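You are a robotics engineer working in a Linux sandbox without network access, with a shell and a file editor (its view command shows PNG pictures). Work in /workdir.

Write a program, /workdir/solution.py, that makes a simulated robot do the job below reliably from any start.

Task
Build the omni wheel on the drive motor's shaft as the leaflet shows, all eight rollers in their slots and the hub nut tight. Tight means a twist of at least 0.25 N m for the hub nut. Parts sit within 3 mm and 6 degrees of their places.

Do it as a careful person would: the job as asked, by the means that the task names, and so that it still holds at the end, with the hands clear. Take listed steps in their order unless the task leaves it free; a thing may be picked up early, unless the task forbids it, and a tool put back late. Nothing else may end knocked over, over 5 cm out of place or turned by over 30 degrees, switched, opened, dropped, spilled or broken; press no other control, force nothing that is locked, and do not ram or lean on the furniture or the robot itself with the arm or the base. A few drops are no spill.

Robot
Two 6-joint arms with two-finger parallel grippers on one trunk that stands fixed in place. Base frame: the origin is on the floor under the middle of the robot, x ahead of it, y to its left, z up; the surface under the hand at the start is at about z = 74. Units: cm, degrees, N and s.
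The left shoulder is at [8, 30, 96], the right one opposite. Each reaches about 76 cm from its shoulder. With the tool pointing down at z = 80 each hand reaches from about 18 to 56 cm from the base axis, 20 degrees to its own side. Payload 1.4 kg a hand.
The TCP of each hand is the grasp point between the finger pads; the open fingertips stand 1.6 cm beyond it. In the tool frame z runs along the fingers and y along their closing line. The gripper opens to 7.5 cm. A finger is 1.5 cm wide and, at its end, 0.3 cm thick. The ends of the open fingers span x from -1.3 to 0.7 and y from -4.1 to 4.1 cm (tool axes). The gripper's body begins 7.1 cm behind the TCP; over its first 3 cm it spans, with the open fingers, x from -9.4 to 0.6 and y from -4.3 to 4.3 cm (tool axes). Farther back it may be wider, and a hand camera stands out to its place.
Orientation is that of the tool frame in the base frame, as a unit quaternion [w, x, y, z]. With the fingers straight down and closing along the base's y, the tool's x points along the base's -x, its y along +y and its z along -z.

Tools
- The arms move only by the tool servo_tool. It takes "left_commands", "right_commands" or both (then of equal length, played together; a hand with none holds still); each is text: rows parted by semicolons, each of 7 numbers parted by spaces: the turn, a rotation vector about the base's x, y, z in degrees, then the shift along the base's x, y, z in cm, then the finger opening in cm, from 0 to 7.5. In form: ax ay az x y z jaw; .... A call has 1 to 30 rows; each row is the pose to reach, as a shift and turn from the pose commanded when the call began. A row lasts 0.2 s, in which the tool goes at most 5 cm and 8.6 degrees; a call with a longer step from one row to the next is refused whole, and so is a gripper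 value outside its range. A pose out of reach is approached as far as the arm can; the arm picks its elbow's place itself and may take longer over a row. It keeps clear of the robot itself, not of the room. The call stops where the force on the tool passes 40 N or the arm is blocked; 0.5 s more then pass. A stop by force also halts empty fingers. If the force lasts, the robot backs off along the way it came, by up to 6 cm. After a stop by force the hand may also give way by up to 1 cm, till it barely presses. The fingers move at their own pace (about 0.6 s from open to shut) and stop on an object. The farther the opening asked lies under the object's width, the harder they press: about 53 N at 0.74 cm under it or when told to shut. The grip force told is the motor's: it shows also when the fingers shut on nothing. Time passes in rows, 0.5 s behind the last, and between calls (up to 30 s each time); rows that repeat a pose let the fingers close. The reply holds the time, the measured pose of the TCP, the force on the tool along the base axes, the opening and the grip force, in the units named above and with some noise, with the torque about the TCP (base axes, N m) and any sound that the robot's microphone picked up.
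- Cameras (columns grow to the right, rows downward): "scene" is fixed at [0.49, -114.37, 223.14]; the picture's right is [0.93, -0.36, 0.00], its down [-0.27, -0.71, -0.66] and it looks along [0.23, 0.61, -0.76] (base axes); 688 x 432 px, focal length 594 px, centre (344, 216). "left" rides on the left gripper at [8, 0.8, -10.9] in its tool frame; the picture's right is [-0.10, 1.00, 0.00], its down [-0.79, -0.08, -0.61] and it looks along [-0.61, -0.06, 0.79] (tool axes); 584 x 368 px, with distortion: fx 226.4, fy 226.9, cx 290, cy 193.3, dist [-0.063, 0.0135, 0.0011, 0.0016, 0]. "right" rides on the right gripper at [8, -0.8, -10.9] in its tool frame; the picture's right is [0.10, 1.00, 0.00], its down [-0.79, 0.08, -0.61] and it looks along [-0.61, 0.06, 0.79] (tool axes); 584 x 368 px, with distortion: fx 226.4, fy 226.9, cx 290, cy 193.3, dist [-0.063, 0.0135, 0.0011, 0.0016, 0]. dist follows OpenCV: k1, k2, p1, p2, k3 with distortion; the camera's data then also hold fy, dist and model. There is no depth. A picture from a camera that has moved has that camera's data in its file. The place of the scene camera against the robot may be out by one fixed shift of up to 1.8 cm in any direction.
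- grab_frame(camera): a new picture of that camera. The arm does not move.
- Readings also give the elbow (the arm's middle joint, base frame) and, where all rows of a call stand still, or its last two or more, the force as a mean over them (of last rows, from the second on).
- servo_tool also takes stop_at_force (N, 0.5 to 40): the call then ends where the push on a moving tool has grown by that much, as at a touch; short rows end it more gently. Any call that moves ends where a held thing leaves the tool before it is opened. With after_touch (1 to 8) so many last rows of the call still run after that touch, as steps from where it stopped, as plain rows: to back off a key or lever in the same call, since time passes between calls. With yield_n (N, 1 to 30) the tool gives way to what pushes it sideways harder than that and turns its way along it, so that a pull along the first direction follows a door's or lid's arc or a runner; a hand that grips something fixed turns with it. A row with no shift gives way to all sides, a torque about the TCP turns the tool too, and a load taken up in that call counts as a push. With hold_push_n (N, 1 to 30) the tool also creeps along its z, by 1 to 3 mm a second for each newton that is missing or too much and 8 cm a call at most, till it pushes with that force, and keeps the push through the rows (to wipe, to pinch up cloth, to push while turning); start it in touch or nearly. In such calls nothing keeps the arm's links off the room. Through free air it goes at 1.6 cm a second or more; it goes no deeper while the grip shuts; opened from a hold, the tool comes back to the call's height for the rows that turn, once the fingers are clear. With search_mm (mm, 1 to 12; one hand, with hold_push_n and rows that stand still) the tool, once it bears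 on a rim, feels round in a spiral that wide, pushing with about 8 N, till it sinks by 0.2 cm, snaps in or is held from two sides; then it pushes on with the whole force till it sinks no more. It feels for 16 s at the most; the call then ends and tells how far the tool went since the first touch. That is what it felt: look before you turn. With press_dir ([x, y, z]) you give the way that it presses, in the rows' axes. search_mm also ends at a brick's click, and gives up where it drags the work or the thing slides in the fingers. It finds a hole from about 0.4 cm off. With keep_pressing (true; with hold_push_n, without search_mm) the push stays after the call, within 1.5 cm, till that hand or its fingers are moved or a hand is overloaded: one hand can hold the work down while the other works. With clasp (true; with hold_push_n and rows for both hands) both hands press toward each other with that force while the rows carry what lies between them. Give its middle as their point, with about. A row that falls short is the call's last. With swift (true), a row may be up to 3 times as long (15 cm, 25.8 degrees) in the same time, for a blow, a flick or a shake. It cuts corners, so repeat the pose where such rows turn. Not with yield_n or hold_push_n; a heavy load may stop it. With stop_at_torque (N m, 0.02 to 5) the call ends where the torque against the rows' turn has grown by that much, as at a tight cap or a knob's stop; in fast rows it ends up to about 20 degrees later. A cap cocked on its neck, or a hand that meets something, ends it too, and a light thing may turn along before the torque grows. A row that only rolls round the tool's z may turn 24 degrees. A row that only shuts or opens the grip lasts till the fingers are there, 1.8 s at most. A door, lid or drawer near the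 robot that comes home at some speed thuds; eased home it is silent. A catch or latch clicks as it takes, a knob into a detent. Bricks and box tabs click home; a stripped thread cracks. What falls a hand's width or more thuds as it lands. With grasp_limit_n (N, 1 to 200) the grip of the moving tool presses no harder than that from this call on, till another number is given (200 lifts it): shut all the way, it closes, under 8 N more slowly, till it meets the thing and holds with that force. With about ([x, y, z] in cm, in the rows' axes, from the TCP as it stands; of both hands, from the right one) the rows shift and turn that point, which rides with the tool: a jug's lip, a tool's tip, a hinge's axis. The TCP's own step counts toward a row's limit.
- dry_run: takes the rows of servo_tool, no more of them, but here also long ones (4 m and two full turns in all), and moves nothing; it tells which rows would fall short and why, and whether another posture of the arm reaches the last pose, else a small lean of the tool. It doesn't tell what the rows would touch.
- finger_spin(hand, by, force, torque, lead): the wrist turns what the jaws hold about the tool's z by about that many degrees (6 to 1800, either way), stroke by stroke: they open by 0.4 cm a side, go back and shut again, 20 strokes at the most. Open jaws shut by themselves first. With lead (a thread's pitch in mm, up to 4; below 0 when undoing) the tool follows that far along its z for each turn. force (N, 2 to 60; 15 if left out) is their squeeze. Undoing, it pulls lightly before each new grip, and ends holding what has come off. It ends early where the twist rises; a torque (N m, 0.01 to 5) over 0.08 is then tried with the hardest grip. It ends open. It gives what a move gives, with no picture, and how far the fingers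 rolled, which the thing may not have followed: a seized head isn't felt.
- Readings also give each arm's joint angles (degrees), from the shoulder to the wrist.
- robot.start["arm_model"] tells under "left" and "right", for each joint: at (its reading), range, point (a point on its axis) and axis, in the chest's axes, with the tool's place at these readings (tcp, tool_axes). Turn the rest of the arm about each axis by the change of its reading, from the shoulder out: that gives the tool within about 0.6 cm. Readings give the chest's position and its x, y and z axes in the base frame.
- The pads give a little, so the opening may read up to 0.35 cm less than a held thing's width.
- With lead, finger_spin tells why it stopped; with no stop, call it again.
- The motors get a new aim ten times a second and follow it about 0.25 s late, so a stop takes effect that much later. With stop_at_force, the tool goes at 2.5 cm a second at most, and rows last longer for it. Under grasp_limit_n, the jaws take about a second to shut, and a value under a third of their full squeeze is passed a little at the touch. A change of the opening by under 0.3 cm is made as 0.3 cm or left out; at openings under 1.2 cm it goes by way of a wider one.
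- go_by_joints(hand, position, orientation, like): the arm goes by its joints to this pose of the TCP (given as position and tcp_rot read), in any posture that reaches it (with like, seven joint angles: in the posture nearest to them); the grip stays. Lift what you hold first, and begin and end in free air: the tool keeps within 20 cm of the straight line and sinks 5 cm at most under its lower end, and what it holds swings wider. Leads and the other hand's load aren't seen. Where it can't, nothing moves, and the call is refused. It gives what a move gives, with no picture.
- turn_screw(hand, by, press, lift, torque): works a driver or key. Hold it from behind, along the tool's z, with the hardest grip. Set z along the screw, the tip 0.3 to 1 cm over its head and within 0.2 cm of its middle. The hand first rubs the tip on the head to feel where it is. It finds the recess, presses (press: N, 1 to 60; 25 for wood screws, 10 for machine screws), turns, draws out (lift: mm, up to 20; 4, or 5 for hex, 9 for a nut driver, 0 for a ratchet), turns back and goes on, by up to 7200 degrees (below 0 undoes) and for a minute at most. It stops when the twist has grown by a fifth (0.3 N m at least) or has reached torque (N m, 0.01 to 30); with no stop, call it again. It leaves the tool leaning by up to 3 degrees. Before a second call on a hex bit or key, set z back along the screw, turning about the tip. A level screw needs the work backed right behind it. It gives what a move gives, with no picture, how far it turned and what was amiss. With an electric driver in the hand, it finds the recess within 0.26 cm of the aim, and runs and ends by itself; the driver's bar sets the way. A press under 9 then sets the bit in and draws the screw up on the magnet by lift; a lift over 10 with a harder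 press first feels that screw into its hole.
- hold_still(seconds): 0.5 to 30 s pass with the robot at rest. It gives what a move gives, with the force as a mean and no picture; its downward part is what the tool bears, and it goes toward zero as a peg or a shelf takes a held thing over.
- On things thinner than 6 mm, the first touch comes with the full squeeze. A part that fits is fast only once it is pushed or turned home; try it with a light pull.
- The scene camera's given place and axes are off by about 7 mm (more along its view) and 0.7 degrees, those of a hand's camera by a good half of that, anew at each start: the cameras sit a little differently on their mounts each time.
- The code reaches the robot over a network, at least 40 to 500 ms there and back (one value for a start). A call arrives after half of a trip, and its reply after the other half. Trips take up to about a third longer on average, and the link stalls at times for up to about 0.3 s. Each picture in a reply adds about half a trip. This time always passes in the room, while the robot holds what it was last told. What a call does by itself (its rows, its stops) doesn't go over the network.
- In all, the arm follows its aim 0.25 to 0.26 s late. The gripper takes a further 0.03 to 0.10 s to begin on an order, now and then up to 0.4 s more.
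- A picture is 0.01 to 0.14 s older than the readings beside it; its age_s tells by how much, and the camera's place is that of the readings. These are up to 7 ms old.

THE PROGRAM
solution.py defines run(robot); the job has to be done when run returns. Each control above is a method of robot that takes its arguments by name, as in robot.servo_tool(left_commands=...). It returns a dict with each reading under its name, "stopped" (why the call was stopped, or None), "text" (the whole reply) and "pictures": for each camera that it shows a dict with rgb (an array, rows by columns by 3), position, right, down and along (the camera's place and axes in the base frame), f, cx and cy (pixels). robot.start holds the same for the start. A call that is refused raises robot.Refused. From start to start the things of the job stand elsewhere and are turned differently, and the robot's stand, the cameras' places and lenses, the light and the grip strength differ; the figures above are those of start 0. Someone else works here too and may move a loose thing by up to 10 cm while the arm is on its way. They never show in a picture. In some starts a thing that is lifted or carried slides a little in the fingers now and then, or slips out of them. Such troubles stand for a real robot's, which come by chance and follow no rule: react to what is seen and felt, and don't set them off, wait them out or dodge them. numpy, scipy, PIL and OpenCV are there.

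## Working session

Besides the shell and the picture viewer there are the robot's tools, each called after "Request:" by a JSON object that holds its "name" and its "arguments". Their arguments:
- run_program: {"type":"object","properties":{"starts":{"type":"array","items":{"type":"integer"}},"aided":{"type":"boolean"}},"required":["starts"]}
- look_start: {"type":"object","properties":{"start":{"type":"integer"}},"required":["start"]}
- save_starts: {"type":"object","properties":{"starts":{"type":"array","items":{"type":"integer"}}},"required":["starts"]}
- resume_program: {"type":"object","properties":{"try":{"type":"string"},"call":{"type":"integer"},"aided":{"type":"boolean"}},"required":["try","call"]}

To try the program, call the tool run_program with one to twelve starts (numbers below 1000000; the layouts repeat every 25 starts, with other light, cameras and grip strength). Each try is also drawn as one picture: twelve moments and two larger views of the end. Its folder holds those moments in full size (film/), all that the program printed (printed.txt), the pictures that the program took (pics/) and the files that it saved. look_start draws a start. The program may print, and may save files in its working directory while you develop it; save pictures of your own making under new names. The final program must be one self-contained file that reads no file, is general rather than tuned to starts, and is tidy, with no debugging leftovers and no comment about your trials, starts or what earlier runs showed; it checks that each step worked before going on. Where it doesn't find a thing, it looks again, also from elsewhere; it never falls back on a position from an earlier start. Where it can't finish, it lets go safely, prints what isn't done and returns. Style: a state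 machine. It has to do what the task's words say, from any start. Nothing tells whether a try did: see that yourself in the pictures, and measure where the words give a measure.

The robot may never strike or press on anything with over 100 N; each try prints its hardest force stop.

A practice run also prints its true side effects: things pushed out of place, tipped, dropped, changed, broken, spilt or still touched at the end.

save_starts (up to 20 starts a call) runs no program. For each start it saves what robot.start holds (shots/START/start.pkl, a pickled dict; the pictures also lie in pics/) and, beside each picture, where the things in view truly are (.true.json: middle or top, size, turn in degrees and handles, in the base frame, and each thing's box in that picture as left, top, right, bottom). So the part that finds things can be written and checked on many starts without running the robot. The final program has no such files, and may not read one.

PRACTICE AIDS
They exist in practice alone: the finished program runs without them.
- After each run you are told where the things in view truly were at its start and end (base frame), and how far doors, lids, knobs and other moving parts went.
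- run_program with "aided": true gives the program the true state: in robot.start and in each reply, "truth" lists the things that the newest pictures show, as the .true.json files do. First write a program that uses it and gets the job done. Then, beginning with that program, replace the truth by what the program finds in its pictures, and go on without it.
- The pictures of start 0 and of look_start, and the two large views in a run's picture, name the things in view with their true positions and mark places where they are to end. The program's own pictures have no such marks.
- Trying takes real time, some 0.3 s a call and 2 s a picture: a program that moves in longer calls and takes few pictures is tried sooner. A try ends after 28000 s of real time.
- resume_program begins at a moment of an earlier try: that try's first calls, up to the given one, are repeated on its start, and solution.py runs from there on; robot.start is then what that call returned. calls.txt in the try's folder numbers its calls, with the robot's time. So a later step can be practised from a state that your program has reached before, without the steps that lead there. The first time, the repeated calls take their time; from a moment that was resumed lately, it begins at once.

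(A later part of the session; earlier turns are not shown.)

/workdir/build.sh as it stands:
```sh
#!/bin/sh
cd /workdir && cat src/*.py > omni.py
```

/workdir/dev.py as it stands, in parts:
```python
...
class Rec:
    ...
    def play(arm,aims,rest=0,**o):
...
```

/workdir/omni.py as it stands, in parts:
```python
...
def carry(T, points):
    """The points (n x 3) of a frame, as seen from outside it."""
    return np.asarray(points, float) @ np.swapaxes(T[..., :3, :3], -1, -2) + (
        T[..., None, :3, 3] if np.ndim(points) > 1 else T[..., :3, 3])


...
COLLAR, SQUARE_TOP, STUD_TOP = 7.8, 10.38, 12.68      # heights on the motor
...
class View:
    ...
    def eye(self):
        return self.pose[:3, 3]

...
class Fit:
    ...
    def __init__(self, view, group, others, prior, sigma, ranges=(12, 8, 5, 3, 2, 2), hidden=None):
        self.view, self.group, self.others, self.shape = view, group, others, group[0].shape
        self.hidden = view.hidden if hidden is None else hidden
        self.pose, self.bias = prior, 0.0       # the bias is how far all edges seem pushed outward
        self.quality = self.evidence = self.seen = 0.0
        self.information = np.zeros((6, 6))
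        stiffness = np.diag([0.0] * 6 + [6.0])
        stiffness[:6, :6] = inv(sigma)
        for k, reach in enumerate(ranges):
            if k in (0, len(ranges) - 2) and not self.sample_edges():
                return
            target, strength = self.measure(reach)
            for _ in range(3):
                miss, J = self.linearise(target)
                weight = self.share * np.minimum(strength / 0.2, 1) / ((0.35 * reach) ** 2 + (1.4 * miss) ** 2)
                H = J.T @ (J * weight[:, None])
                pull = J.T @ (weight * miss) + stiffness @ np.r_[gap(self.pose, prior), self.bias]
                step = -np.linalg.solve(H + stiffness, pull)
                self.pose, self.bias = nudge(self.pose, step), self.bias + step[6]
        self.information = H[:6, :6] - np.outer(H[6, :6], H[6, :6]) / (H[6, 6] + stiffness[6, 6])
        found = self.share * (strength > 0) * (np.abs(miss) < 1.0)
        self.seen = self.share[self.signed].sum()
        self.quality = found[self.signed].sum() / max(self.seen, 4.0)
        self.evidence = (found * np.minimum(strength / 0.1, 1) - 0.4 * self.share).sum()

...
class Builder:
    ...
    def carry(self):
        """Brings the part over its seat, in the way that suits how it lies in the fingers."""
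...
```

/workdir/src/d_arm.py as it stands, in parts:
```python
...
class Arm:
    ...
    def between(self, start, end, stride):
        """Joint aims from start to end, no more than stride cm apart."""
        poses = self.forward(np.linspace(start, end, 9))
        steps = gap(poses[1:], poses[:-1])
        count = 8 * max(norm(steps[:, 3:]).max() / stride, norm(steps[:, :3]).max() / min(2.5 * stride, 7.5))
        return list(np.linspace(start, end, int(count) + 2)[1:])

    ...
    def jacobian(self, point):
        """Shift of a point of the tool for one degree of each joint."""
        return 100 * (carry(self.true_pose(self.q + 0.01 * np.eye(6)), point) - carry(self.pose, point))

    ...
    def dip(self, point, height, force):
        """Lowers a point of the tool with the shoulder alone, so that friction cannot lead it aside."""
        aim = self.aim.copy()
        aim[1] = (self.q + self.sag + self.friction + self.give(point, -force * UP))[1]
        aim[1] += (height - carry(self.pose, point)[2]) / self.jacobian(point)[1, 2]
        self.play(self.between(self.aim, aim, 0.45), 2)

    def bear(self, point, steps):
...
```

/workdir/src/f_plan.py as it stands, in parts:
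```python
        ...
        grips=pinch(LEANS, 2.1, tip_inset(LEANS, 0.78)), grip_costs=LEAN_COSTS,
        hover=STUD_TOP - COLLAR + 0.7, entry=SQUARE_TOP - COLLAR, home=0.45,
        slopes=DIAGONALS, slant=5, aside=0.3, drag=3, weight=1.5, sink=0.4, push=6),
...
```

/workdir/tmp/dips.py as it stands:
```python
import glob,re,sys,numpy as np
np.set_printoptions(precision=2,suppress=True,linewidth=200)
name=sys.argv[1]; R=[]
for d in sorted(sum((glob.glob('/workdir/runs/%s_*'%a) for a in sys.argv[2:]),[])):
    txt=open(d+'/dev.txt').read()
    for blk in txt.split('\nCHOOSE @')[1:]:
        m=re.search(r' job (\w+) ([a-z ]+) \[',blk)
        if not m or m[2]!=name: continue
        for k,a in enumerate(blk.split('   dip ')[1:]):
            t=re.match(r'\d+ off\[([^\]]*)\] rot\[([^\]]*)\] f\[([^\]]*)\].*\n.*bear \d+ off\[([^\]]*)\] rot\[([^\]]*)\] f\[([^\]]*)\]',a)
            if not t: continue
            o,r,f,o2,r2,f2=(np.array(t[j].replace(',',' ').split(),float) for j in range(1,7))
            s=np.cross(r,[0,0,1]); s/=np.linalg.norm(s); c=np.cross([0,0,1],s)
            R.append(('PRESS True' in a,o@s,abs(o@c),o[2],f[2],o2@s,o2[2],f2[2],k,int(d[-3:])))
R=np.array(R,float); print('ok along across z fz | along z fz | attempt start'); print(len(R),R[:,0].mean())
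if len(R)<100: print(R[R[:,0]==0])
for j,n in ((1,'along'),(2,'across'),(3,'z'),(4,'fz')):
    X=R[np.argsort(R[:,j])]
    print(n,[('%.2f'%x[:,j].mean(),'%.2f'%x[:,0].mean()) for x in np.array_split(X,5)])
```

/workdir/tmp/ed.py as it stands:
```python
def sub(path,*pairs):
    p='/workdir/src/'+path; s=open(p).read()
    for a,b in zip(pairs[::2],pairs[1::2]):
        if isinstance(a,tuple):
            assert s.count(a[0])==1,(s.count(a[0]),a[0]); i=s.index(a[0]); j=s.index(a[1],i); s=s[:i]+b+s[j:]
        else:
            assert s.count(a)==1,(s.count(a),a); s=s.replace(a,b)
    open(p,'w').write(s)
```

```bash
cd /workdir; export OMP_NUM_THREADS=1; python tmp/dips.py "slotted half" 055 062 048 2>&1 | head -60; ls runs | tail -30; awk '/job .* slotted half/,/RELEASE/' runs/062_start158/dev.txt | cut -c1-170 | head -120
```

```text
ok along across z fz | along z fz | attempt start
56 0.6428571428571429
[[  0.     0.06   0.01   2.7    3.6   -0.34   2.7    5.1    0.   124.  ]
 [  0.     0.05   0.09   2.78   3.7   -0.24   2.72   4.1    0.   138.  ]
 [  0.     0.39   0.03   2.57   0.    -0.43   2.32   3.1    0.   139.  ]
 [  0.     0.42   0.05   2.39  -0.5   -0.52   2.33   2.7    0.   145.  ]
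 [  0.     0.31   0.07   2.57  -0.7   -0.47   2.26   3.6    0.   146.  ]
 [  0.     0.38   0.12   2.5   -0.4   -0.47   2.51   2.9    0.   142.  ]
 [  0.     0.28   0.08   2.76  -0.2   -0.45   2.54   4.3    1.   142.  ]
 [  0.     0.25   0.02   2.77   0.    -0.51   2.4    3.9    0.   157.  ]
 [  0.     0.17   0.09   2.67  -0.8   -0.5    2.46   3.7    1.   157.  ]
 [  0.     0.26   0.08   2.57   0.2   -0.58   2.37   3.     0.   158.  ]
 [  0.     0.21   0.     2.5   -1.1   -0.54   2.27   2.8    1.   158.  ]
 [  0.     0.34   0.06   2.42   0.4   -0.57   2.27   2.9    2.   158.  ]
 [  0.     0.26   0.05   2.56   0.5   -0.46   2.22   3.8    3.   158.  ]
 [  0.     0.03   0.18   2.64  -0.8   -0.54   2.4    4.4    4.   158.  ]
 [  0.     0.09   0.17   2.44   0.8   -0.52   2.34   3.1    5.   158.  ]
 [  0.     0.33   0.01   2.77  -0.5   -0.48   2.3    3.4    0.   158.  ]
 [  0.     0.32   0.07   2.9    0.    -0.55   2.31   2.7    1.   158.  ]
 [  0.     0.38   0.     2.58  -0.3   -0.53   2.19   2.5    0.   161.  ]
 [  0.     0.31   0.12   2.85  -0.1   -0.53   2.11   2.6    1.   161.  ]
 [  0.     0.41   0.01   2.37  -0.4   -0.43   2.21   1.5    2.   161.  ]]
along [('0.13', '0.50'), ('0.25', '0.73'), ('0.29', '0.73'), ('0.33', '0.73'), ('0.40', '0.55')]
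across [('0.01', '0.50'), ('0.04', '0.73'), ('0.08', '0.45'), ('0.10', '0.91'), ('0.15', '0.64')]
z [('2.27', '1.00'), ('2.39', '0.73'), ('2.47', '0.82'), ('2.58', '0.36'), ('2.76', '0.27')]
fz [('-0.65', '0.33'), ('-0.10', '0.45'), ('0.55', '0.64'), ('1.92', '1.00'), ('3.39', '0.82')]
055_start140
055_start141
055_start142
055_start143
055_start144
055_start147
055_start148
055_start149
055_start150
055_start151
055_start152
055_start153
056_start142
057_start151
058_start143
059_start143
060_start143
061_start143
062_start154
062_start155
062_start156
062_start157
062_start158
062_start159
062_start160
062_start161
062_start162
062_start163
062_start164
062_start171
 job left slotted half [35.50 14.60 74.00] -> half cost 0.0 lean 15 roll 0
FETCH @40 t=92
   sweep 41 f[0.6, -0.7, -0.1] w4.21 tw0.02
   fit 42 slotted half q0.87 n279 e236 b0.08 [-0.38 0.67 -0.05 0.03 -0.27 0.17] 
   glide 43 f[0.6, -0.3, 1.0] w4.21 tw0.02
   fit 44 slotted half q0.91 n299 e258 b0.10 [0.08 0.10 0.10 -0.06 0.03 -0.08] 
   trim 44 f[0.6, -0.3, 1.0] w4.21 tw0.02
   glide 45 f[-0.6, 0.9, 1.3] w4.21 tw-0.01
   trim 48 f[0.1, -0.4, 3.4] w4.21 tw0.00
   shut 49 f[0.0, -1.4, 2.8] w2.51 tw-0.07
   glide 50 f[-0.5, -0.4, -1.7] w2.51 tw-0.02
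   fit 51 slotted half q0.98 n297 e286 b-0.02 [0.60 -0.42 0.03 0.03 0.08 0.01] 
CARRY @51 t=123
   sweep 52 off[-0.29 -0.24 6.48] rot[-0.19 0.21 -0.99] f[0.8, 0.2, -0.6] w2.51 tw-0.04
   fit 53 slotted half q0.99 n296 e242 b-0.19 [0.01 0.05 -0.01 -0.04 0.00 0.02] 
   fit 53 motor q0.84 n106 e65 b-0.10 [-0.31 0.69 -0.18 0.03 -0.16 0.07] 
   => seen off[-0.54 -0.16 6.43] rot[0.13 -0.43 -0.82] f[0.8, 0.2, -0.6] w2.51 tw-0.04
SEAT @53 t=129
   glide 54 off[-0.26 -0.13 5.55] rot[0.23 0.02 -0.01] f[-2.5, 0.9, -1.5] w2.51 tw-0.07
   fit 55 slotted half q0.98 n294 e241 b-0.18 [0.00 -0.03 -0.02 0.00 -0.00 0.00] 
   fit 55 motor q0.87 n110 e61 b-0.21 [0.13 0.21 0.08 -0.19 0.23 -0.05] 
   => seen off[-0.12 -0.33 5.60] rot[0.10 -0.22 -0.12] f[-2.5, 0.9, -1.5] w2.51 tw-0.07
   trim 57 off[-0.01 -0.07 5.65] rot[0.10 -0.12 0.39] f[-2.7, 1.6, -1.0] w2.54 tw-0.01
   fit 58 slotted half q0.98 n291 e225 b-0.16 [0.00 -0.01 0.02 0.00 0.00 0.00] 
   fit 58 motor q0.86 n103 e66 b-0.17 [-0.11 -0.10 0.21 0.21 -0.04 0.03] 
   => seen off[-0.19 -0.05 5.62] rot[0.21 -0.04 0.19] f[-2.7, 1.6, -1.0] w2.54 tw-0.01
   glide 59 off[-0.06 -0.01 4.35] rot[-4.42 -4.98 -0.26] f[0.9, -1.5, -0.2] w2.51 tw0.04
   fit 60 slotted half q0.99 n294 e241 b-0.19 [-0.03 -0.05 -0.01 0.00 -0.00 -0.00] 
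   fit 60 motor q0.95 n138 e91 b-0.62 [0.21 0.28 0.01 -0.18 0.10 0.22] 
   => seen off[0.07 -0.07 4.13] rot[-4.66 -5.30 -0.29] f[0.9, -1.5, -0.2] w2.51 tw0.04
   glide 61 off[-0.06 0.20 2.84] rot[-3.74 -4.47 -0.21] f[-1.5, -0.7, 0.6] w2.51 tw0.01
   trim 65 off[-0.10 0.19 2.98] rot[-3.55 -4.28 -0.30] f[-1.7, 1.6, -0.9] w2.54 tw-0.03
   fit 66 slotted half q0.98 n295 e230 b-0.13 [0.00 -0.01 -0.03 0.00 -0.00 -0.00] 
   fit 66 motor q0.93 n123 e74 b-0.69 [-0.08 -0.09 -0.09 0.05 -0.05 0.02] 
   => seen off[-0.13 0.22 2.96] rot[-3.47 -4.19 -0.24] f[-1.7, 1.6, -0.9] w2.54 tw-0.03
   dip 67 off[-0.14 0.23 2.57] rot[-3.31 -3.81 -0.23] f[-1.1, 0.3, 0.2] w2.51 tw-0.01
   bear 68 off[0.44 -0.38 2.37] rot[-2.89 -3.10 0.05] f[-1.7, 0.8, 3.0] w2.54 tw-0.05
   ENTER False
   relax 69 off[0.48 -0.40 2.48] rot[-2.79 -2.87 0.06] f[1.0, -0.1, 1.1] w2.54 tw0.04
   glide 70 off[0.47 -0.40 3.03] rot[-2.75 -2.78 0.06] f[0.6, 0.3, -0.9] w2.54 tw0.02
   glide 71 off[-0.13 -0.27 3.16] rot[2.97 -4.26 0.02] f[-0.6, 0.8, -1.9] w2.54 tw0.00
   fit 72 slotted half q0.98 n295 e234 b-0.13 [-0.02 0.03 -0.01 -0.00 0.00 -0.00] 
   fit 72 motor q0.95 n116 e74 b-0.75 [-0.26 -0.06 -0.11 0.03 -0.09 0.09] 
   => seen off[-0.16 -0.23 3.07] rot[3.22 -4.18 0.12] f[-0.6, 0.8, -1.9] w2.54 tw0.00
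   dip 73 off[-0.15 -0.15 2.50] rot[3.87 -3.83 0.44] f[-1.2, 0.1, -1.1] w2.54 tw-0.04
   bear 74 off[0.39 0.37 2.27] rot[2.20 -2.55 0.38] f[-1.7, 1.5, 2.8] w2.51 tw0.00
   ENTER True
   bear 75 off[0.25 0.27 2.00] rot[0.15 -1.30 -0.25] f[-1.2, 1.7, 15.6] w2.54 tw0.01
   fit 76 slotted half q0.98 n295 e233 b-0.11 [-0.01 -0.00 0.01 -0.00 0.00 0.00] 
   fit 76 motor q0.91 n123 e75 b-0.79 [0.21 0.40 0.02 -0.31 0.03 -0.36] 
   => seen off[0.48 0.28 2.37] rot[-0.06 -1.71 -0.27] f[-1.2, 1.7, 15.6] w2.54 tw0.01
   bear 77 off[0.43 0.18 2.34] rot[-0.46 -1.67 1.11] f[-0.2, 3.2, 18.8] w2.54 tw-0.04
   fit 78 slotted half q0.99 n296 e237 b-0.12 [0.00 -0.00 -0.03 -0.00 -0.00 0.00] 
   fit 78 motor q0.91 n124 e80 b-0.78 [-0.21 0.07 -0.23 -0.06 -0.13 -0.02] 
   => seen off[0.47 0.27 2.36] rot[-0.25 -1.75 1.32] f[-0.2, 3.2, 18.8] w2.54 tw-0.04
   bear 79 off[0.47 0.23 2.35] rot[0.21 -1.78 -1.79] f[0.5, 1.6, 18.5] w2.54 tw0.05
   fit 80 slotted half q0.98 n294 e241 b-0.12 [0.02 0.05 0.02 0.00 0.00 -0.00] 
   fit 80 motor q0.93 n126 e82 b-0.85 [0.26 0.06 0.31 -0.01 0.11 0.01] 
   => seen off[0.47 0.17 2.34] rot[-0.03 -1.79 -2.09] f[0.5, 1.6, 18.5] w2.54 tw0.05
   bear 81 off[0.37 0.10 2.33] rot[-0.33 -1.66 -0.90] f[3.1, 3.1, 17.4] w2.54 tw-0.08
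   fit 82 slotted half q0.97 n297 e231 b-0.13 [-0.03 -0.03 -0.02 0.00 -0.00 -0.00] 
   fit 82 motor q0.93 n125 e80 b-0.83 [0.03 0.06 -0.40 -0.06 -0.06 -0.03] 
   => seen off[0.42 0.18 2.36] rot[-0.40 -1.76 -0.51] f[3.1, 3.1, 17.4] w2.54 tw-0.08
   PRESS False
   relax 83 off[0.53 0.21 2.71] rot[-0.39 -2.27 -0.20] f[1.1, -0.4, 2.5] w2.51 tw-0.02
   glide 84 off[0.21 0.35 2.72] rot[-0.09 -1.60 -0.20] f[-1.5, 1.9, -1.0] w2.51 tw0.01
   glide 85 off[0.09 0.28 2.96] rot[-3.33 -4.77 0.18] f[3.0, -1.6, 0.0] w2.51 tw-0.01
   fit 86 slotted half q0.99 n296 e234 b-0.14 [-0.00 0.03 -0.03 -0.00 -0.00 0.00] 
   fit 86 motor q0.94 n123 e77 b-0.67 [-0.10 -0.55 0.14 0.32 0.15 0.37] 
   => seen off[-0.12 0.11 2.58] rot[-3.23 -4.18 0.03] f[3.0, -1.6, 0.0] w2.51 tw-0.01
   glide 87 off[-0.05 0.04 3.07] rot[-3.72 -4.54 0.32] f[2.9, -1.3, -1.4] w2.51 tw0.01
   trim 89 off[-0.06 0.06 3.10] rot[-3.72 -4.54 0.34] f[3.8, -1.3, -1.6] w2.51 tw0.03
   fit 90 slotted half q0.99 n296 e239 b-0.15 [-0.01 0.01 0.01 -0.00 -0.00 0.00] 
   fit 90 motor q0.94 n123 e79 b-0.63 [-0.06 0.03 0.05 0.09 -0.06 0.04] 
   => seen off[-0.16 0.11 3.07] rot[-3.67 -4.55 0.29] f[3.8, -1.3, -1.6] w2.51 tw0.03
   dip 91 off[-0.29 0.19 2.42] rot[-3.60 -3.75 0.39] f[-0.9, 0.2, 0.4] w2.51 tw0.03
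   bear 92 off[0.42 -0.39 2.27] rot[-2.43 -2.81 0.03] f[-2.0, 1.2, 2.9] w2.51 tw0.00
   ENTER True
   bear 93 off[0.40 -0.35 2.05] rot[-0.59 -1.93 -0.29] f[-2.3, 0.9, 12.6] w2.51 tw0.00
   fit 94 slotted half q0.99 n301 e236 b-0.14 [-0.01 0.01 -0.02 0.00 -0.00 -0.00] 
   fit 94 motor q0.94 n124 e77 b-0.85 [-0.22 0.10 0.23 -0.09 0.02 -0.34] 
   => seen off[0.47 -0.42 2.39] rot[-0.38 -2.02 -0.54] f[-2.3, 0.9, 12.6] w2.51 tw0.00
   bear 95 off[0.36 -0.27 2.29] rot[-0.32 -1.93 1.31] f[-1.5, -0.2, 19.1] w2.54 tw-0.05
   fit 96 slotted half q0.98 n300 e234 b-0.13 [0.03 -0.01 0.02 -0.00 0.00 0.00] 
   fit 96 motor q0.95 n123 e78 b-0.85 [0.06 0.12 -0.44 -0.18 0.14 -0.06] 
   => seen off[0.52 -0.39 2.36] rot[-0.36 -2.07 1.76] f[-1.5, -0.2, 19.1] w2.54 tw-0.05
   bear 97 off[0.43 -0.41 2.34] rot[-0.69 -1.79 -2.17] f[0.3, -1.0, 18.3] w2.54 tw0.06
   fit 98 slotted half q0.98 n298 e240 b-0.15 [-0.03 0.02 -0.04 0.00 -0.00 0.00] 
   fit 98 motor q0.93 n125 e80 b-0.78 [0.28 0.10 0.45 -0.01 0.06 -0.01] 
   => seen off[0.42 -0.43 2.36] rot[-0.99 -1.87 -2.66] f[0.3, -1.0, 18.3] w2.54 tw0.06
   bear 99 off[0.34 -0.29 2.34] rot[-0.89 -1.65 -0.49] f[1.8, -2.3, 18.6] w2.51 tw-0.01
   fit 100 slotted half q0.99 n299 e232 b-0.15 [0.03 0.01 0.06 -0.00 0.00 0.00] 
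   fit 100 motor q0.94 n124 e77 b-0.89 [-0.03 0.19 -0.27 -0.13 0.06 0.00] 
   => seen off[0.44 -0.35 2.34] rot[-0.83 -1.82 -0.16] f[1.8, -2.3, 18.6] w2.51 tw-0.01
   PRESS False
   relax 101 off[0.59 -0.43 2.71] rot[-1.13 -2.39 -0.03] f[-0.4, 0.2, -0.3] w2.54 tw-0.01
   glide 102 off[0.42 -0.37 3.11] rot[-0.92 -1.91 -0.00] f[-1.9, 0.7, -1.9] w2.54 tw0.05
   glide 103 off[0.10 -0.26 2.78] rot[3.20 -4.11 0.14] f[2.8, -0.7, -0.7] w2.54 tw0.01
   fit 104 slotted half q0.99 n291 e238 b-0.14 [-0.00 0.04 -0.03 -0.00 -0.00 -0.00] 
   fit 104 motor q0.92 n123 e73 b-0.73 [-0.16 -0.51 0.05 0.30 -0.28 0.40] 
   => seen off[-0.10 -0.00 2.38] rot[3.36 -3.55 0.04] f[2.8, -0.7, -0.7] w2.54 tw0.01
   glide 105 off[-0.02 -0.31 2.92] rot[3.51 -4.00 -0.03] f[0.8, 0.7, -2.5] w2.54 tw-0.01
   trim 106 off[-0.01 -0.34 3.14] rot[3.37 -4.23 0.18] f[0.8, -0.1, -2.3] w2.54 tw0.00
   fit 107 slotted half q0.99 n294 e234 b-0.15 [-0.01 0.04 0.01 -0.00 0.00 -0.00] 
   fit 107 motor q0.93 n117 e76 b-0.74 [0.02 -0.12 0.06 0.16 -0.05 0.02] 
   => seen off[-0.15 -0.28 3.11] rot[3.35 -4.07 0.12] f[0.8, -0.1, -2.3] w2.54 tw0.00
   trim 108 off[0.02 -0.34 3.45] rot[3.33 -4.32 0.15] f[-0.8, -0.4, -1.9] w2.54 tw-0.01
   fit 109 slotted half q1.00 n293 e239 b-0.13 [-0.03 0.01 -0.01 0.00 0.00 -0.01] 
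   fit 109 motor q0.94 n115 e75 b-0.67 [0.00 0.12 0.05 -0.02 -0.04 -0.03] 
   => seen off[0.02 -0.30 3.48] rot[3.29 -4.43 0.10] f[-0.8, -0.4, -1.9] w2.54 tw-0.01
   dip 110 off[-0.21 -0.16 2.56] rot[3.83 -3.40 0.31] f[-0.3, 0.4, 0.5] w2.51 tw-0.01
   bear 111 off[0.25 0.39 2.22] rot[2.05 -2.09 0.30] f[-3.1, 1.5, 3.8] w2.54 tw0.00
   ENTER True
   bear 112 off[0.09 0.26 1.98] rot[0.09 -0.98 -0.09] f[-1.5, 1.8, 14.9] w2.54 tw0.01
   fit 113 slotted half q0.99 n295 e238 b-0.11 [0.01 -0.04 -0.00 -0.00 -0.00 0.01] 
   fit 113 motor q0.91 n122 e77 b-0.75 [0.09 0.25 -0.10 -0.31 0.00 -0.37] 
   => seen off[0.35 0.27 2.36] rot[0.01 -1.26 0.01] f[-1.5, 1.8, 14.9] w2.54 tw0.01
   bear 114 off[0.29 0.18 2.33] rot[-0.41 -1.32 1.31] f[-1.2, 2.4, 18.8] w2.54 tw-0.04
   fit 115 slotted half q0.99 n297 e238 b-0.12 [-0.02 -0.00 -0.02 0.00 0.00 -0.00] 
   fit 115 motor q0.90 n123 e74 b-0.77 [-0.13 0.08 -0.25 -0.10 -0.12 -0.02] 
```

```bash
cd /workdir; cp -r src old/src_062; grep -n "SQUARE_TOP\|^COLLAR\|COLLAR =" src/b_shapes.py | head; cat > tmp/e1.py <<'EOF'
from ed import sub
sub('d_arm.py',
'''        aim[1] += (height - carry(self.pose, point)[2]) / self.jacobian(point)[1, 2]
        self.play(self.between(self.aim, aim, 0.45), 2)
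''',
'''        for _ in range(3):
            aim = aim + np.eye(6)[1] * (height - carry(self.pose, point)[2]) / self.jacobian(point)[1, 2]
            self.play(self.between(self.aim, aim, 0.45), 2)
            if carry(self.pose, point)[2] < height + 0.15:
                break
''')
EOF
cd tmp && python e1.py && cd .. && ./build.sh && diff old/src_062/d_arm.py src/d_arm.py; cat dev_solution.py; cat dev.py
```

```text
127:COLLAR, SQUARE_TOP, STUD_TOP = 7.8, 10.38, 12.68      # heights on the motor
137:    (np.vstack([box(-0.7, 0.7, -0.7, 0.7, COLLAR, SQUARE_TOP - 0.15),
138:                box(-0.56, 0.56, -0.56, 0.56, COLLAR, SQUARE_TOP)]), STEEL),
139:    (lathe((0.4, SQUARE_TOP), (0.4, STUD_TOP - 0.12), (0.29, STUD_TOP), sides=20), DARK)], 90)
187,188c187,191
<         aim[1] += (height - carry(self.pose, point)[2]) / self.jacobian(point)[1, 2]
<         self.play(self.between(self.aim, aim, 0.45), 2)
---
>         for _ in range(3):
>             aim = aim + np.eye(6)[1] * (height - carry(self.pose, point)[2]) / self.jacobian(point)[1, 2]
>             self.play(self.between(self.aim, aim, 0.45), 2)
>             if carry(self.pose, point)[2] < height + 0.15:
>                 break
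import sys
sys.path.insert(0,'/workdir')
import dev
def run(robot): dev.run(robot)
"""logging wrapper around omni.py"""
import sys,os,pickle,time,traceback,json
sys.path.insert(0,'/workdir')
from dbg import *
LOG=open('dev.txt','w'); CALLS=[]; STATE={'n':0,'t':0,'truth':None,'last':{}}; STATS=Counter()
def log(*a): print(*a,file=LOG,flush=True)
def f2(v): return '['+' '.join('%.2f'%x for x in np.ravel(v))+']'
class Rec:
    def __init__(s,r): s.r=r; s.start=r.start; s.Refused=r.Refused; CALLS.append(('start',None,r.start))
    def __getattr__(s,name):
        def call(**kw):
            try: out=getattr(s.r,name)(**kw)
            except s.Refused as e: log('** REFUSED',STATE['n'],e); raise
            STATE['n']+=1; STATE['t']=out.get('time',STATE['t'])
            if name!='grab_frame': STATE['last']=out
            CALLS.append((name,kw,{k:v for k,v in out.items()}))
            if out.get('stopped'): log('    !! stopped',STATE['n'],out['stopped'])
            for line in out.get('text','').split('\n'):
                if 'sound' in line.lower() or 'heard' in line.lower(): log('    !!',STATE['n'],line)
            if name=='grab_frame': STATE['truth']=out.get('truth')
            return out
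        return call
B=[None]; VIEW=[None,[]]
def flush():
    v,fits=VIEW
    if v is not None: cv2.imwrite('v%04d.jpg'%v.n,draw(v,fits)[:600,:,::-1],[cv2.IMWRITE_JPEG_QUALITY,80])
    VIEW[:]=[None,[]]
def wrapm(cls,name,after,before=None):
    f=getattr(cls,name,None)
    if f is None: return
    def g(self,*a,**k):
        if before: before(self,*a,**k)
        r=f(self,*a,**k); after(self,r,*a,**k); return r
    g.__name__=name; setattr(cls,name,g)
def where(arm):
    b=B[0]; L=STATE['last']; s='f%s w%.2f tw%.2f'%(L.get(arm.name+'_wrist_force'),arm.width,arm.twist)
    if arm.held and b.job and b.job.seat:
        S=b.bench.seat_pose(b.job.seat); g=gap(arm.held.pose,S@b.job.turn_to)
        if norm(g[3:])<8: s='off%s rot%s '%(f2(g[3:]@S[:3,:3]),f2(g[:3]@S[:3,:3]))+s
    return s
NAMES={ROLLER:'roller',HALF:'slotted wheel half',COVER:'wheel cover',NUT:'hub nut',CRADLE:'roller cradle'}
def snapped(arm,v):
    flush(); v.n=STATE['n']; VIEW[0]=v
    T=STATE['truth']; b=B[0]; bench=b.bench
    part,seat=(b.job.part,b.job.seat) if b.job else (bench.mounted.get('nut'),'nut')
    if T and part:
        T=T['things'] if isinstance(T,dict) else T
        H=[t for t in T if t['name']=='slotted wheel half']
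        P=sorted([t for t in T if t['name']==NAMES[part.shape]],key=lambda t:norm(t['centre']-part.place))
        if P:
            s='   truth %s yaw %s tilt %s'%(P[0]['centre'],P[0]['yaw'],P[0]['tilt'])
            if H and 'half' in bench.mounted and seat:
                h=heading(bench.mounted['half'].pose)
                S=shift(*H[0]['centre'])@shift(0,0,-1.4)@rot(2,h+wrap(H[0]['yaw']-h,90))@SEATS[seat][1]
                o=carry(inv(S),P[0]['centre'])-[0,0,{ROLLER:0,COVER:.88,NUT:.88,HALF:1.4}[part.shape]]
                if norm(o)<8: s+=' off'+f2(o)
            log(s)
DEPTH=[0]
def logfit(f,view,group,extra=''):
    if view is VIEW[0] and f.quality>.2: VIEW[1].append(f)
    if B[0].bench.motor and STATE.get('state')!='survey': log('   fit',view.n,group[0].shape.name,'q%.2f n%.0f e%.0f b%.2f'%(f.quality,f.seen,f.evidence,f.bias),f2(gap(f.pose,group[0].pose)),extra)
_bf=omni.best_fit
def bf(view,group,*a,**k):
    DEPTH[0]=0; f=_bf(view,group,*a,**k); logfit(f,view,group,'x%d'%DEPTH[0] if DEPTH[0]>1 else ''); return f
omni.best_fit=bf
def counted(*a,**k): DEPTH[0]+=1
wrapm(Fit,'__init__',counted)
wrapm(Arm,'snap',snapped)
for m in('dip','glide','trim','bear','relax','shut','let_go','sweep'): wrapm(Arm,m,lambda a,r,*x,m=m,**k:STATE.get('state')!='survey' and log('  ',m,STATE['n'],where(a)))
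def chosen(b,r):
    j=b.job
    if j: log(' job',j.arm.name,j.part.shape.name,f2(j.part.place),'->',j.seat,'cost %.1f lean %.0f'%(j.cost,180-tilt(j.grip)),'roll %.0f'%tilt(j.turn_from))
wrapm(Builder,'choose',chosen)
def seen(b,r):
    log('   => seen',where(b.arm)) if b.arm.held else None
wrapm(Bench,'see_wheel',lambda s,r,v:seen(B[0],r))
def tally(name):
    def f(b,r,*a): STATS[b.job.part.shape.name.split()[-1],name,bool(r)]+=1; log('  ',name.upper(),r)
    return f
wrapm(Builder,'enter',tally('enter')); wrapm(Builder,'press_home',tally('press'))
wrapm(Builder,'is_seated',lambda b,r,seat,fit:log('   seated',seat,r,f2(b.bench.offset(seat,fit.pose)@b.bench.seat_pose(seat)[:3,:3])))
wrapm(Builder,'survey',lambda b,r:[log(' ',t.shape.name,f2(t.place),'%.1f'%heading(t.pose)) for t in b.bench.things() if t.shape is not ROLLER]+[log(' err',f2(a.error),f2((a.mount-a.given_mount)[:3,3])) for a in b.arms])
def snapshot(b,name):
    for a in b.arms+[b]: a.robot=None
    names={id(v):k for k,v in vars(omni).items() if isinstance(v,Shape)}; names.update({id(h):('H',s.name) for s,h in HANDLING.items()}); names.update({id(h):('O',s.name) for s,h in OVERTURNED.items()})
    class P(pickle.Pickler):
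        def persistent_id(s,o): return names.get(id(o))
    try: P(open('s%04d_%s.pkl'%(STATE['n'],name),'wb')).dump({k:v for k,v in vars(b).items() if k!='survey'})
    finally:
        for a in b.arms+[b]: a.robot=STATE['robot']
def restore(path,robot):
    class U(pickle.Unpickler):
        def persistent_load(s,k): return [h for sh,h in (HANDLING if k[0]=='H' else OVERTURNED).items() if sh.name==k[1]][0] if isinstance(k,tuple) else getattr(omni,k)
    b=Builder(robot) if robot else Builder.__new__(Builder); b.searched=b.wheel_lost=False; vars(b).update(U(open(path,'rb')).load())
    for a in b.arms+[b]: a.robot=robot
    return b
for m in('survey','choose','fetch','carry','seat','release','recover','search','reach_nut','stroke','firm_up','inspect','finish','put_down','tip_over','find_wheel'):
    def before(b,*a,m=m):
        STATE['state']=m; log('%s @%d t=%.0f'%(m.upper(),STATE['n'],STATE['t']))
        if m in('choose','carry','seat','recover','firm_up'): snapshot(b,m)
    wrapm(Builder,m,lambda *a:None,before)
_si=Setback.__init__
SEEN=[]
def si(s,*a):
    _si(s,*a); log('** SETBACK',STATE['n'],*a); print('@%d'%STATE['n'],end=' '); SEEN.append(a)
    if SEEN[-4:]==[a]*4 and 'slipped' not in a[0]: raise RuntimeError('repeats')
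Setback.__init__=si
def run(robot,resume=None,body=None):
    r=STATE['robot']=Rec(robot); t=time.time()
    try:
        if resume:
            base=os.path.basename(resume); STATE['n']=int(base[1:5]); b=B[0]=restore(resume,None)
            for a in b.arms+[b]: a.robot=r
            if body: body(b)
            else: b.survey=getattr(b,base[6:-4]); b.run()
        else:
            b=B[0]=Builder(r); b.run()
    except Exception: log(traceback.format_exc()); print(traceback.format_exc()[-600:])
    flush(); pickle.dump(CALLS,open('calls.pkl','wb'))
    s=' '.join('%s:%d/%d/%d'%(n,STATS[n,'enter',True]+STATS[n,'enter',False],STATS[n,'enter',True],STATS[n,'press',True]) for n in('half','roller','cover','nut'))
    log('STATS',s); print(s,'real %.0f s'%(time.time()-t))
    log('friction',[f2(a.friction) for a in b.arms],'sag',[f2(a.sag) for a in b.arms])
def drops(want,seed=0):
    """opens the fingers during carries; want(part name, drops so far of that part, rng) tells whether"""
    orig=Arm.play; done=Counter(); rng=np.random.default_rng(seed)
    def play(arm,aims,rest=0,**o):
        if STATE.get('state')=='carry' and arm.held and len(aims)>4 and B[0].job is not STATE.get('job'):
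            STATE['job']=B[0].job; part=arm.held
            if want(part.shape.name,done[id(part)],rng):
                done[id(part)]+=1; k=int(rng.integers(2,min(len(aims),20))); robot=arm.robot
                class R:
                    def servo_tool(s,**kw):
                        key=arm.name+'_commands'; rows=kw[key].split(';')
                        for j in range(len(rows)-6,len(rows)-4): rows[j]=rows[j].rsplit(' ',1)[0]+' %.2f'%min(arm.held_width+1.2,7.5)
                        log('** DROP',part.shape.name,f2(arm.true_pose(aims[k-2])[:3,3])); return robot.servo_tool(**{key:';'.join(rows)})
                arm.robot=R(); B[0].setbacks-=1
                try: return orig(arm,aims[:k+1],4)
                finally: arm.robot=robot
        return orig(arm,aims,rest,**o)
    Arm.play=play
def resume(robot,*options):
    """options: (run, call); the one whose time fits is taken"""
    import re,glob
    def t(run,n): return [float(m[2]) for m in re.finditer(r'@(\d+) t=(\d+)',open('/workdir/runs/%s/dev.txt'%run).read()) if int(m[1])==n][0]
    r,n=min(options,key=lambda o:abs(t(*o)-robot.start['time']))
    run(robot,sorted(glob.glob('/workdir/runs/%s/s%04d_*.pkl'%(r,n)))[0])
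```

```bash
cd /workdir; export OMP_NUM_THREADS=1; for n in roller "cover" "nut"; do echo == $n; python tmp/dips.py "$n" 055 062 048 045 2>&1 | tail -25; done; grep -n "name" src/b_shapes.py | head; grep -n "^[A-Z_]* = Shape" src/b_shapes.py
```

```text
== roller
ok along across z fz | along z fz | attempt start
424 0.8891509433962265
along [('-0.44', '0.79'), ('-0.33', '0.89'), ('-0.27', '0.88'), ('-0.20', '0.93'), ('-0.07', '0.95')]
across [('0.01', '0.91'), ('0.04', '0.98'), ('0.07', '0.86'), ('0.12', '0.92'), ('0.32', '0.79')]
z [('0.94', '0.93'), ('1.08', '0.94'), ('1.15', '0.95'), ('1.23', '0.93'), ('1.43', '0.69')]
fz [('-0.37', '0.87'), ('0.28', '0.91'), ('0.73', '0.87'), ('1.22', '0.95'), ('2.77', '0.85')]
== cover
ok along across z fz | along z fz | attempt start
47 0.9787234042553191
[[  0.    -0.9    0.35   3.76   7.3   -1.8    3.43   7.4    0.   140.  ]]
along [('0.17', '0.90'), ('0.39', '1.00'), ('0.45', '1.00'), ('0.52', '1.00'), ('0.67', '1.00')]
across [('0.01', '1.00'), ('0.04', '1.00'), ('0.08', '1.00'), ('0.12', '1.00'), ('0.24', '0.89')]
z [('1.40', '1.00'), ('1.46', '1.00'), ('1.50', '1.00'), ('1.54', '1.00'), ('1.83', '0.89')]
fz [('0.53', '1.00'), ('1.52', '1.00'), ('2.24', '1.00'), ('2.70', '1.00'), ('4.23', '0.89')]
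== nut
ok along across z fz | along z fz | attempt start
Traceback (most recent call last):
  File "/workdir/tmp/dips.py", line 15, in <module>
    R=np.array(R,float); print('ok along across z fz | along z fz | attempt start'); print(len(R),R[:,0].mean())
                                                                                                  ~^^^^^
IndexError: too many indices for array: array is 1-dimensional, but 2 were indexed
13:    def __init__(self, name, solids, period=360.0):
14:        self.name, self.period = name, period      # it looks the same after a turn by the period
133:MOTOR = Shape('motor', [
140:HALF = Shape('slotted half', [
143:COVER = Shape('cover', wheel_solids(YELLOW, 1.32, COVER_HEIGHT, 0.78, [(4.59, 6.65, 0.78)]), 90)
144:NUT = Shape('hub nut', nut_solids(), 30)
145:ROLLER = Shape('roller', roller_solids(), 180)
146:CRADLE = Shape('cradle', cradle_solids(), 180)
149:STAND = Shape('stand', [(box(-20, 17, -50, 50, 80, 91), DARK)])       # the robot's, with room to see past it
150:WALL = Shape('wall', [(box(0, 80, 0, 20, TABLE, 130), GREY)])         # along the bench's left edge
151:BERTH = Shape('berth', [(lathe((12, 0), (12, 16)), DARK)])      # round the motor, for the wrist of a hand that lies low
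```

```bash
cd /workdir; export OMP_NUM_THREADS=1; sed -e 's/if len(R)<100: print(R\[R\[:,0\]==0\])/print(R[R[:,0]==1][np.argsort(R[R[:,0]==1][:,6])])/' tmp/dips.py > tmp/dips2.py; python tmp/dips2.py "slotted half" 055 062 048 045| head -60; python tmp/dips.py "hub nut" 055 062 048 045 | tail -20; grep -n "BOSS_TOP" src/b_shapes.py | head -3
```

```text
ok along across z fz | along z fz | attempt start
115 0.41739130434782606
[[  1.     0.19   0.07   2.42   1.8   -0.09   0.57   0.6    0.   114.  ]
 [  1.     0.22   0.12   2.01  -0.1    0.09   0.61  -0.9    0.   140.  ]
 [  1.     0.49   0.03   2.37   0.6    0.17   0.63  -0.4    0.   110.  ]
 [  1.     0.28   0.02   2.48   3.1    0.08   0.65  -1.7    0.   159.  ]
 [  1.     0.35   0.15   2.49   4.5    0.11   0.72  -0.3    0.   134.  ]
 [  1.     0.29   0.03   2.66   2.4    0.05   0.74  -0.3    0.   147.  ]
 [  1.     0.39   0.09   2.5    2.7    0.02   0.74  -0.6    0.   163.  ]
 [  1.     0.35   0.06   2.4    2.6   -0.03   0.76  -1.     0.   144.  ]
 [  1.     0.29   0.07   2.39   2.    -0.06   0.79  -1.6    0.   119.  ]
 [  1.     0.21   0.     2.55   1.    -0.04   0.8   -1.9    0.   122.  ]
 [  1.     0.29   0.13   2.45   5.4   -0.     0.8   -0.7    0.   148.  ]
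 [  1.     0.18   0.03   2.23   0.6    0.12   0.81  -1.9    0.   115.  ]
 [  1.     0.36   0.02   2.56   1.9    0.07   0.81  -0.9    0.   149.  ]
 [  1.     0.31   0.02   2.34   2.7   -0.08   0.82  -0.9    0.   162.  ]
 [  1.     0.29   0.01   2.42   2.6   -0.02   0.86  -0.6    0.   117.  ]
 [  1.     0.34   0.05   2.52   1.8    0.03   0.89  -2.2    0.   121.  ]
 [  1.     0.05   0.01   2.02  -0.8   -0.02   0.9   -1.5    0.   118.  ]
 [  1.     0.33   0.09   2.43  -0.9    0.03   0.93  -1.     0.   128.  ]
 [  1.     0.3    0.02   2.33   2.3   -0.02   0.93  -1.8    0.   125.  ]
 [  1.     0.23   0.11   2.64   2.6    0.01   0.93  -1.4    0.   123.  ]
 [  1.     0.32   0.1    2.31   1.    -0.08   0.94  -1.8    0.   171.  ]
 [  1.     0.43   0.16   2.38   1.5    0.02   0.95  -1.2    0.   112.  ]
 [  1.     0.14   0.11   2.3    3.2   -0.24   0.95  -1.5    0.   143.  ]
 [  1.     0.26   0.07   2.57   0.1   -0.12   0.95  -0.7    1.   139.  ]
 [  1.     0.4    0.11   2.28   0.9   -0.04   0.95  -0.9    0.   160.  ]
 [  1.     0.32   0.11   2.38   0.2    0.18   0.99   0.     0.   164.  ]
 [  1.     0.49   0.13   2.23  -0.3    0.06   1.    -0.7    0.   136.  ]
 [  1.     0.19   0.1    2.49   0.8   -0.11   1.01  -1.3    2.   142.  ]
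 [  1.     0.27   0.11   2.5    0.    -0.09   1.03  -0.5    1.   146.  ]
 [  1.     0.21   0.04   2.31   0.5   -0.23   1.04  -1.3    0.   154.  ]
 [  1.     0.3    0.09   2.36   2.6   -0.04   1.05  -0.8    0.   153.  ]
 [  1.     0.35   0.04   2.47  -0.5    0.02   1.07  -0.4    0.   150.  ]
 [  1.     0.21   0.08   2.69   1.2   -0.02   1.08   0.2    1.   124.  ]
 [  1.     0.23   0.02   2.79  -0.5   -0.08   1.08  -1.1    2.   158.  ]
 [  1.     0.26   0.04   2.37   1.4   -0.06   1.08   0.     0.   127.  ]
 [  1.     0.31   0.04   2.34   1.6   -0.11   1.09  -1.1    0.   155.  ]
 [  1.     0.35   0.18   2.69   1.1    0.01   1.1   -0.5    1.   138.  ]
 [  1.     0.1    0.13   2.37   2.2   -0.15   1.13  -2.1    2.   157.  ]
 [  1.     0.32   0.09   2.34   2.9   -0.02   1.14   0.3    0.   141.  ]
 [  1.     0.26   0.04   2.44   2.9   -0.14   1.16  -0.6    0.   129.  ]
 [  1.     0.26   0.04   2.12   2.2   -0.1    1.2   -0.2    3.   161.  ]
 [  1.     0.16   0.01   2.41  -0.1    0.04   1.21  -1.4    0.   126.  ]
 [  1.     0.46   0.1    2.45   0.9    0.09   1.25  -0.9    0.   152.  ]
 [  1.     0.33   0.04   2.43   3.8    0.01   1.3   -0.7    0.   116.  ]
 [  1.     0.26   0.04   2.29  -0.7   -0.15   1.34  -1.6    0.   156.  ]
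 [  1.     0.25   0.08   2.43   3.    -0.11   1.36  -0.9    0.   120.  ]
 [  1.     0.3    0.17   2.37   0.    -0.04   1.38  -1.2    1.   145.  ]
 [  1.     0.17   0.02   2.39   0.8   -0.21   1.46  -0.6    0.   151.  ]]
along [('-1.70', '0.00'), ('-0.84', '0.00'), ('0.18', '0.70'), ('0.29', '0.74'), ('0.38', '0.65')]
across [('0.02', '0.65'), ('0.06', '0.57'), ('0.11', '0.74'), ('0.40', '0.13'), ('1.53', '0.00')]
z [('2.30', '0.96'), ('2.45', '0.78'), ('2.64', '0.30'), ('4.25', '0.04'), ('5.05', '0.00')]
fz [('-0.42', '0.43'), ('0.86', '0.78'), ('3.01', '0.87'), ('11.84', '0.00'), ('18.85', '0.00')]
ok along across z fz | along z fz | attempt start
56 0.8214285714285714
[[  0.     0.26   0.1    1.75   3.6   -0.41   1.78   4.1    0.   134.  ]
 [  0.     0.34   0.03   1.78   2.1   -0.48   1.81   3.     0.   142.  ]
 [  0.     0.28   0.     1.91   2.5   -0.45   1.83   7.     1.   142.  ]
 [  0.     0.45   0.03   1.78   1.9   -0.62   1.84   1.8    2.   142.  ]
 [  0.     0.15   0.31   1.95   0.7   -0.07   1.85   6.5    3.   142.  ]
 [  0.     0.35   0.06   1.72   2.8   -0.56   1.82   2.8    0.   148.  ]
 [  0.     0.24   0.21   1.78   1.5   -0.67   1.82   2.9    1.   148.  ]
 [  0.     0.25   0.05   1.82   0.8   -0.12   1.73   3.2    0.   151.  ]
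 [  0.     0.19   0.14   1.96   1.     0.02   1.95   2.6    1.   151.  ]
 [  0.     0.04   0.12   1.91   2.    -0.54   1.91   3.1    0.   153.  ]]
along [('0.17', '0.67'), ('0.26', '0.82'), ('0.32', '0.73'), ('0.38', '1.00'), ('0.47', '0.91')]
across [('0.02', '0.83'), ('0.05', '0.73'), ('0.07', '1.00'), ('0.10', '0.82'), ('0.19', '0.73')]
z [('1.39', '1.00'), ('1.61', '1.00'), ('1.72', '0.82'), ('1.78', '0.64'), ('1.89', '0.64')]
fz [('-0.38', '1.00'), ('0.29', '1.00'), ('1.13', '0.64'), ('1.81', '0.82'), ('2.75', '0.64')]
128:HUB, BOSS_TOP, COVER_HEIGHT, NUT_HEIGHT = 1.17, 2.8, 1.76, 1.75
142:    *around([prism([(0.715, -0.715), (1.3, -1.3), (1.3, 1.3), (0.715, 0.715)], HUB, BOSS_TOP)], 4, BLUE)], 90)
```

```bash
cd /workdir; cat > tmp/e1.py <<'EOF'
from ed import sub
sub('f_plan.py',
'entry=SQUARE_TOP - COLLAR, home=0.45,',
'entry=SQUARE_TOP - COLLAR - 0.22, home=0.45,')
EOF
cd tmp && python e1.py && cd .. && ./build.sh; for r in 062_start158 062_start161 062_start157 055_start142 ; do grep -m3 -n "^SEAT\|^CARRY" runs/$r/dev.txt; done; ls runs | grep -c . ; ls -d runs/*145 runs/*146 runs/*139
cat > solution.py <<'EOF'
import sys
sys.path.insert(0,'/workdir')
import dev,re,glob
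OPT=[('062_start158',51),('062_start161',50)]
def body(b):
    s=b.carry
    while s and s.__name__ in('carry','seat','release'): s=s()
def run(robot):
    def t(run,n): return [float(m[2]) for m in re.finditer(r'@(\d+) t=(\d+)',open('/workdir/runs/%s/dev.txt'%run).read()) if int(m[1])==n][0]
    print([(o,t(*o)) for o in OPT],robot.start['time'])
    r,n=OPT[0]
    dev.run(robot,sorted(glob.glob('/workdir/runs/%s/s%04d_*.pkl'%(r,n)))[0],body)
EOF
```

```text
23:CARRY @51 t=123
28:SEAT @53 t=129
200:CARRY @164 t=350
23:CARRY @50 t=111
28:SEAT @52 t=116
184:CARRY @136 t=297
23:CARRY @54 t=117
28:SEAT @56 t=122
94:CARRY @99 t=217
23:CARRY @48 t=96
28:SEAT @50 t=101
108:CARRY @101 t=192
144
runs/048_start139
runs/048_start145
runs/048_start146
```

```bash
cd /workdir; for r in 048_start139 048_start145 048_start146; do grep -m1 "^CARRY" runs/$r/dev.txt; done
cat > solution.py <<'EOF'
import sys
sys.path.insert(0,'/workdir')
import dev,re,glob
OPT=[('062_start158',51),('062_start161',50),('062_start157',54),('055_start142',48)]
def body(b):
    s=b.carry
    while s and s.__name__ in('carry','seat','release'): s=s()
def run(robot):
    def t(run,n): return [float(m[2]) for m in re.finditer(r'@(\d+) t=(\d+)',open('/workdir/runs/%s/dev.txt'%run).read()) if int(m[1])==n][0]
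    r,n=min(OPT,key=lambda o:abs(t(*o)-robot.start['time']))
    print(r,n)
    dev.run(robot,sorted(glob.glob('/workdir/runs/%s/s%04d_*.pkl'%(r,n)))[0],body)
EOF
```

```text
CARRY @48 t=94
CARRY @49 t=101
CARRY @50 t=96
```

Request:
{"name": "resume_program", "arguments": {"try": "062_start158", "call": 51}}

```text
start 158: the program ran to its end; ended at 167 s after 23 calls; force stops 0; side effects: none; picture: runs/063_start158/film.png
truly, at the start (base frame, cm): slotted wheel half middle [35.8, 14.0, 75.4], turned 80.0 degrees; wheel cover middle [47.5, -10.3, 74.9], turned 18.0 degrees; roller middle [43.4, 38.2, 76.1], turned -54.0 degrees; roller middle [47.1, 40.9, 76.1], turned -54.0 degrees; roller middle [50.9, 43.5, 76.1], turned -54.0 degrees; roller middle [54.6, 46.2, 76.1], turned -54.0 degrees; roller middle [41.0, -31.8, 76.1], turned -75.0 degrees; roller middle [45.5, -30.6, 76.1], turned -75.0 degrees; roller middle [49.9, -29.4, 76.1], turned -75.0 degrees; roller middle [54.3, -28.2, 76.1], turned -75.0 degrees; hub nut middle [62.9, -13.8, 74.9], turned -148.0 degrees; roller cradle middle [47.7, -30.0, 75.1], turned -75.0 degrees; roller cradle middle [49.0, 42.2, 75.1], turned -54.0 degrees; link middle [39.0, -76.0, 75.9], turned -90.0 degrees
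truly, at the end (base frame, cm): slotted wheel half middle [49.5, 10.0, 83.2], turned 180.0 degrees; wheel cover middle [47.5, -10.3, 74.9], turned 18.0 degrees; roller middle [43.4, 38.2, 76.1], turned -54.0 degrees; roller middle [47.1, 40.9, 76.1], turned -54.0 degrees; roller middle [54.6, 46.2, 76.1], turned -54.0 degrees; roller middle [41.0, -31.8, 76.1], turned -75.0 degrees; roller middle [45.5, -30.6, 76.1], turned -75.0 degrees; roller middle [49.9, -29.4, 76.1], turned -75.0 degrees; roller middle [54.3, -28.2, 76.1], turned -75.0 degrees; hub nut middle [62.9, -13.8, 74.9], turned -148.0 degrees; wheel leaflet middle [80.1, 18.7, 87.3], turned -82.0 degrees; roller cradle middle [49.0, 42.2, 75.1], turned -54.0 degrees; roller cradle middle [47.7, -30.0, 75.1], turned -75.0 degrees; parts board middle [44.7, -76.0, 74.8], turned -90.0 degrees
062_start158 51
half:1/1/1 roller:0/0/0 cover:0/0/0 nut:0/0/0 real 16 s
```

Request:
{"name": "resume_program", "arguments": {"try": "062_start161", "call": 50}}

```text
start 161: the program ran to its end; ended at 164 s after 29 calls; force stops 0; side effects: none; picture: runs/064_start161/film.png
truly, at the start (base frame, cm): slotted wheel half middle [34.9, 17.9, 75.4], turned 31.0 degrees; wheel cover middle [60.8, -8.0, 74.9], turned -19.0 degrees; roller middle [42.9, 37.7, 76.1], turned -85.0 degrees; roller middle [47.4, 38.1, 76.1], turned -85.0 degrees; roller middle [52.0, 38.5, 76.1], turned -85.0 degrees; roller middle [56.6, 38.9, 76.1], turned -85.0 degrees; roller middle [34.5, -18.7, 76.1], turned -93.0 degrees; roller middle [39.1, -18.9, 76.1], turned -93.0 degrees; roller middle [43.7, -19.1, 76.1], turned -93.0 degrees; roller middle [48.3, -19.4, 76.1], turned -93.0 degrees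; hub nut middle [44.7, -31.4, 74.9], turned 84.0 degrees; roller cradle middle [49.8, 38.3, 75.1], turned -85.0 degrees; roller cradle middle [41.5, -19.0, 75.1], turned -93.0 degrees
truly, at the end (base frame, cm): slotted wheel half middle [49.5, 5.0, 83.2], turned 0.0 degrees; wheel cover middle [60.8, -8.0, 74.9], turned -19.0 degrees; roller middle [42.9, 37.7, 76.1], turned -85.0 degrees; roller middle [47.4, 38.1, 76.1], turned -85.0 degrees; roller middle [52.0, 38.5, 76.1], turned -85.0 degrees; roller middle [56.6, 38.9, 76.1], turned -85.0 degrees; roller middle [34.5, -18.7, 76.1], turned -93.0 degrees; roller middle [39.1, -18.9, 76.1], turned -93.0 degrees; roller middle [43.7, -19.1, 76.1], turned -93.0 degrees; roller middle [48.3, -19.4, 76.1], turned -93.0 degrees; hub nut middle [44.7, -31.4, 74.9], turned 84.0 degrees; roller cradle middle [41.5, -19.0, 75.1], turned -93.0 degrees; wheel leaflet middle [81.6, 5.1, 87.3], turned -89.0 degrees; roller cradle middle [49.8, 38.3, 75.1], turned -85.0 degrees
062_start161 50
half:2/1/1 roller:0/0/0 cover:0/0/0 nut:0/0/0 real 18 s
```

Request:
{"name": "resume_program", "arguments": {"try": "062_start157", "call": 54}}

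```text
start 157: the program ran to its end; ended at 165 s after 28 calls; force stops 0; side effects: none; picture: runs/065_start157/film.png
truly, at the start (base frame, cm): slotted wheel half middle [58.6, 21.2, 75.4], turned -46.0 degrees; wheel cover middle [34.1, -1.3, 74.9], turned -96.0 degrees; roller middle [49.3, 37.7, 76.1], turned -60.0 degrees; roller middle [53.3, 40.0, 76.1], turned -60.0 degrees; roller middle [57.3, 42.2, 76.1], turned -60.0 degrees; roller middle [61.3, 44.5, 76.1], turned -60.0 degrees; roller middle [44.6, -26.3, 76.1], turned -109.0 degrees; roller middle [49.0, -27.8, 76.1], turned -109.0 degrees; roller middle [53.3, -29.3, 76.1], turned -109.0 degrees; roller middle [57.6, -30.8, 76.1], turned -109.0 degrees; hub nut middle [47.2, -40.1, 74.9], turned -85.0 degrees; roller cradle middle [51.2, -28.6, 75.1], turned -109.0 degrees; roller cradle middle [55.3, 41.1, 75.1], turned -60.0 degrees
truly, at the end (base frame, cm): slotted wheel half middle [49.5, 5.0, 83.2], turned -90.0 degrees; wheel cover middle [34.1, -1.3, 74.9], turned -96.0 degrees; roller middle [49.3, 37.7, 76.1], turned -60.0 degrees; roller middle [53.3, 40.0, 76.1], turned -60.0 degrees; roller middle [57.3, 42.2, 76.1], turned -60.0 degrees; roller middle [61.3, 44.5, 76.1], turned -60.0 degrees; roller middle [44.6, -26.3, 76.1], turned -109.0 degrees; roller middle [49.0, -27.8, 76.1], turned -109.0 degrees; roller middle [53.3, -29.3, 76.1], turned -109.0 degrees; roller middle [57.6, -30.8, 76.1], turned -109.0 degrees; hub nut middle [47.2, -40.1, 74.9], turned -85.0 degrees; wheel leaflet middle [82.1, -0.3, 87.3], turned -93.0 degrees; roller cradle middle [51.2, -28.6, 75.1], turned -109.0 degrees; roller cradle middle [55.3, 41.1, 75.1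], turned -60.0 degrees
062_start157 54
half:1/1/1 roller:0/0/0 cover:0/0/0 nut:0/0/0 real 17 s
```

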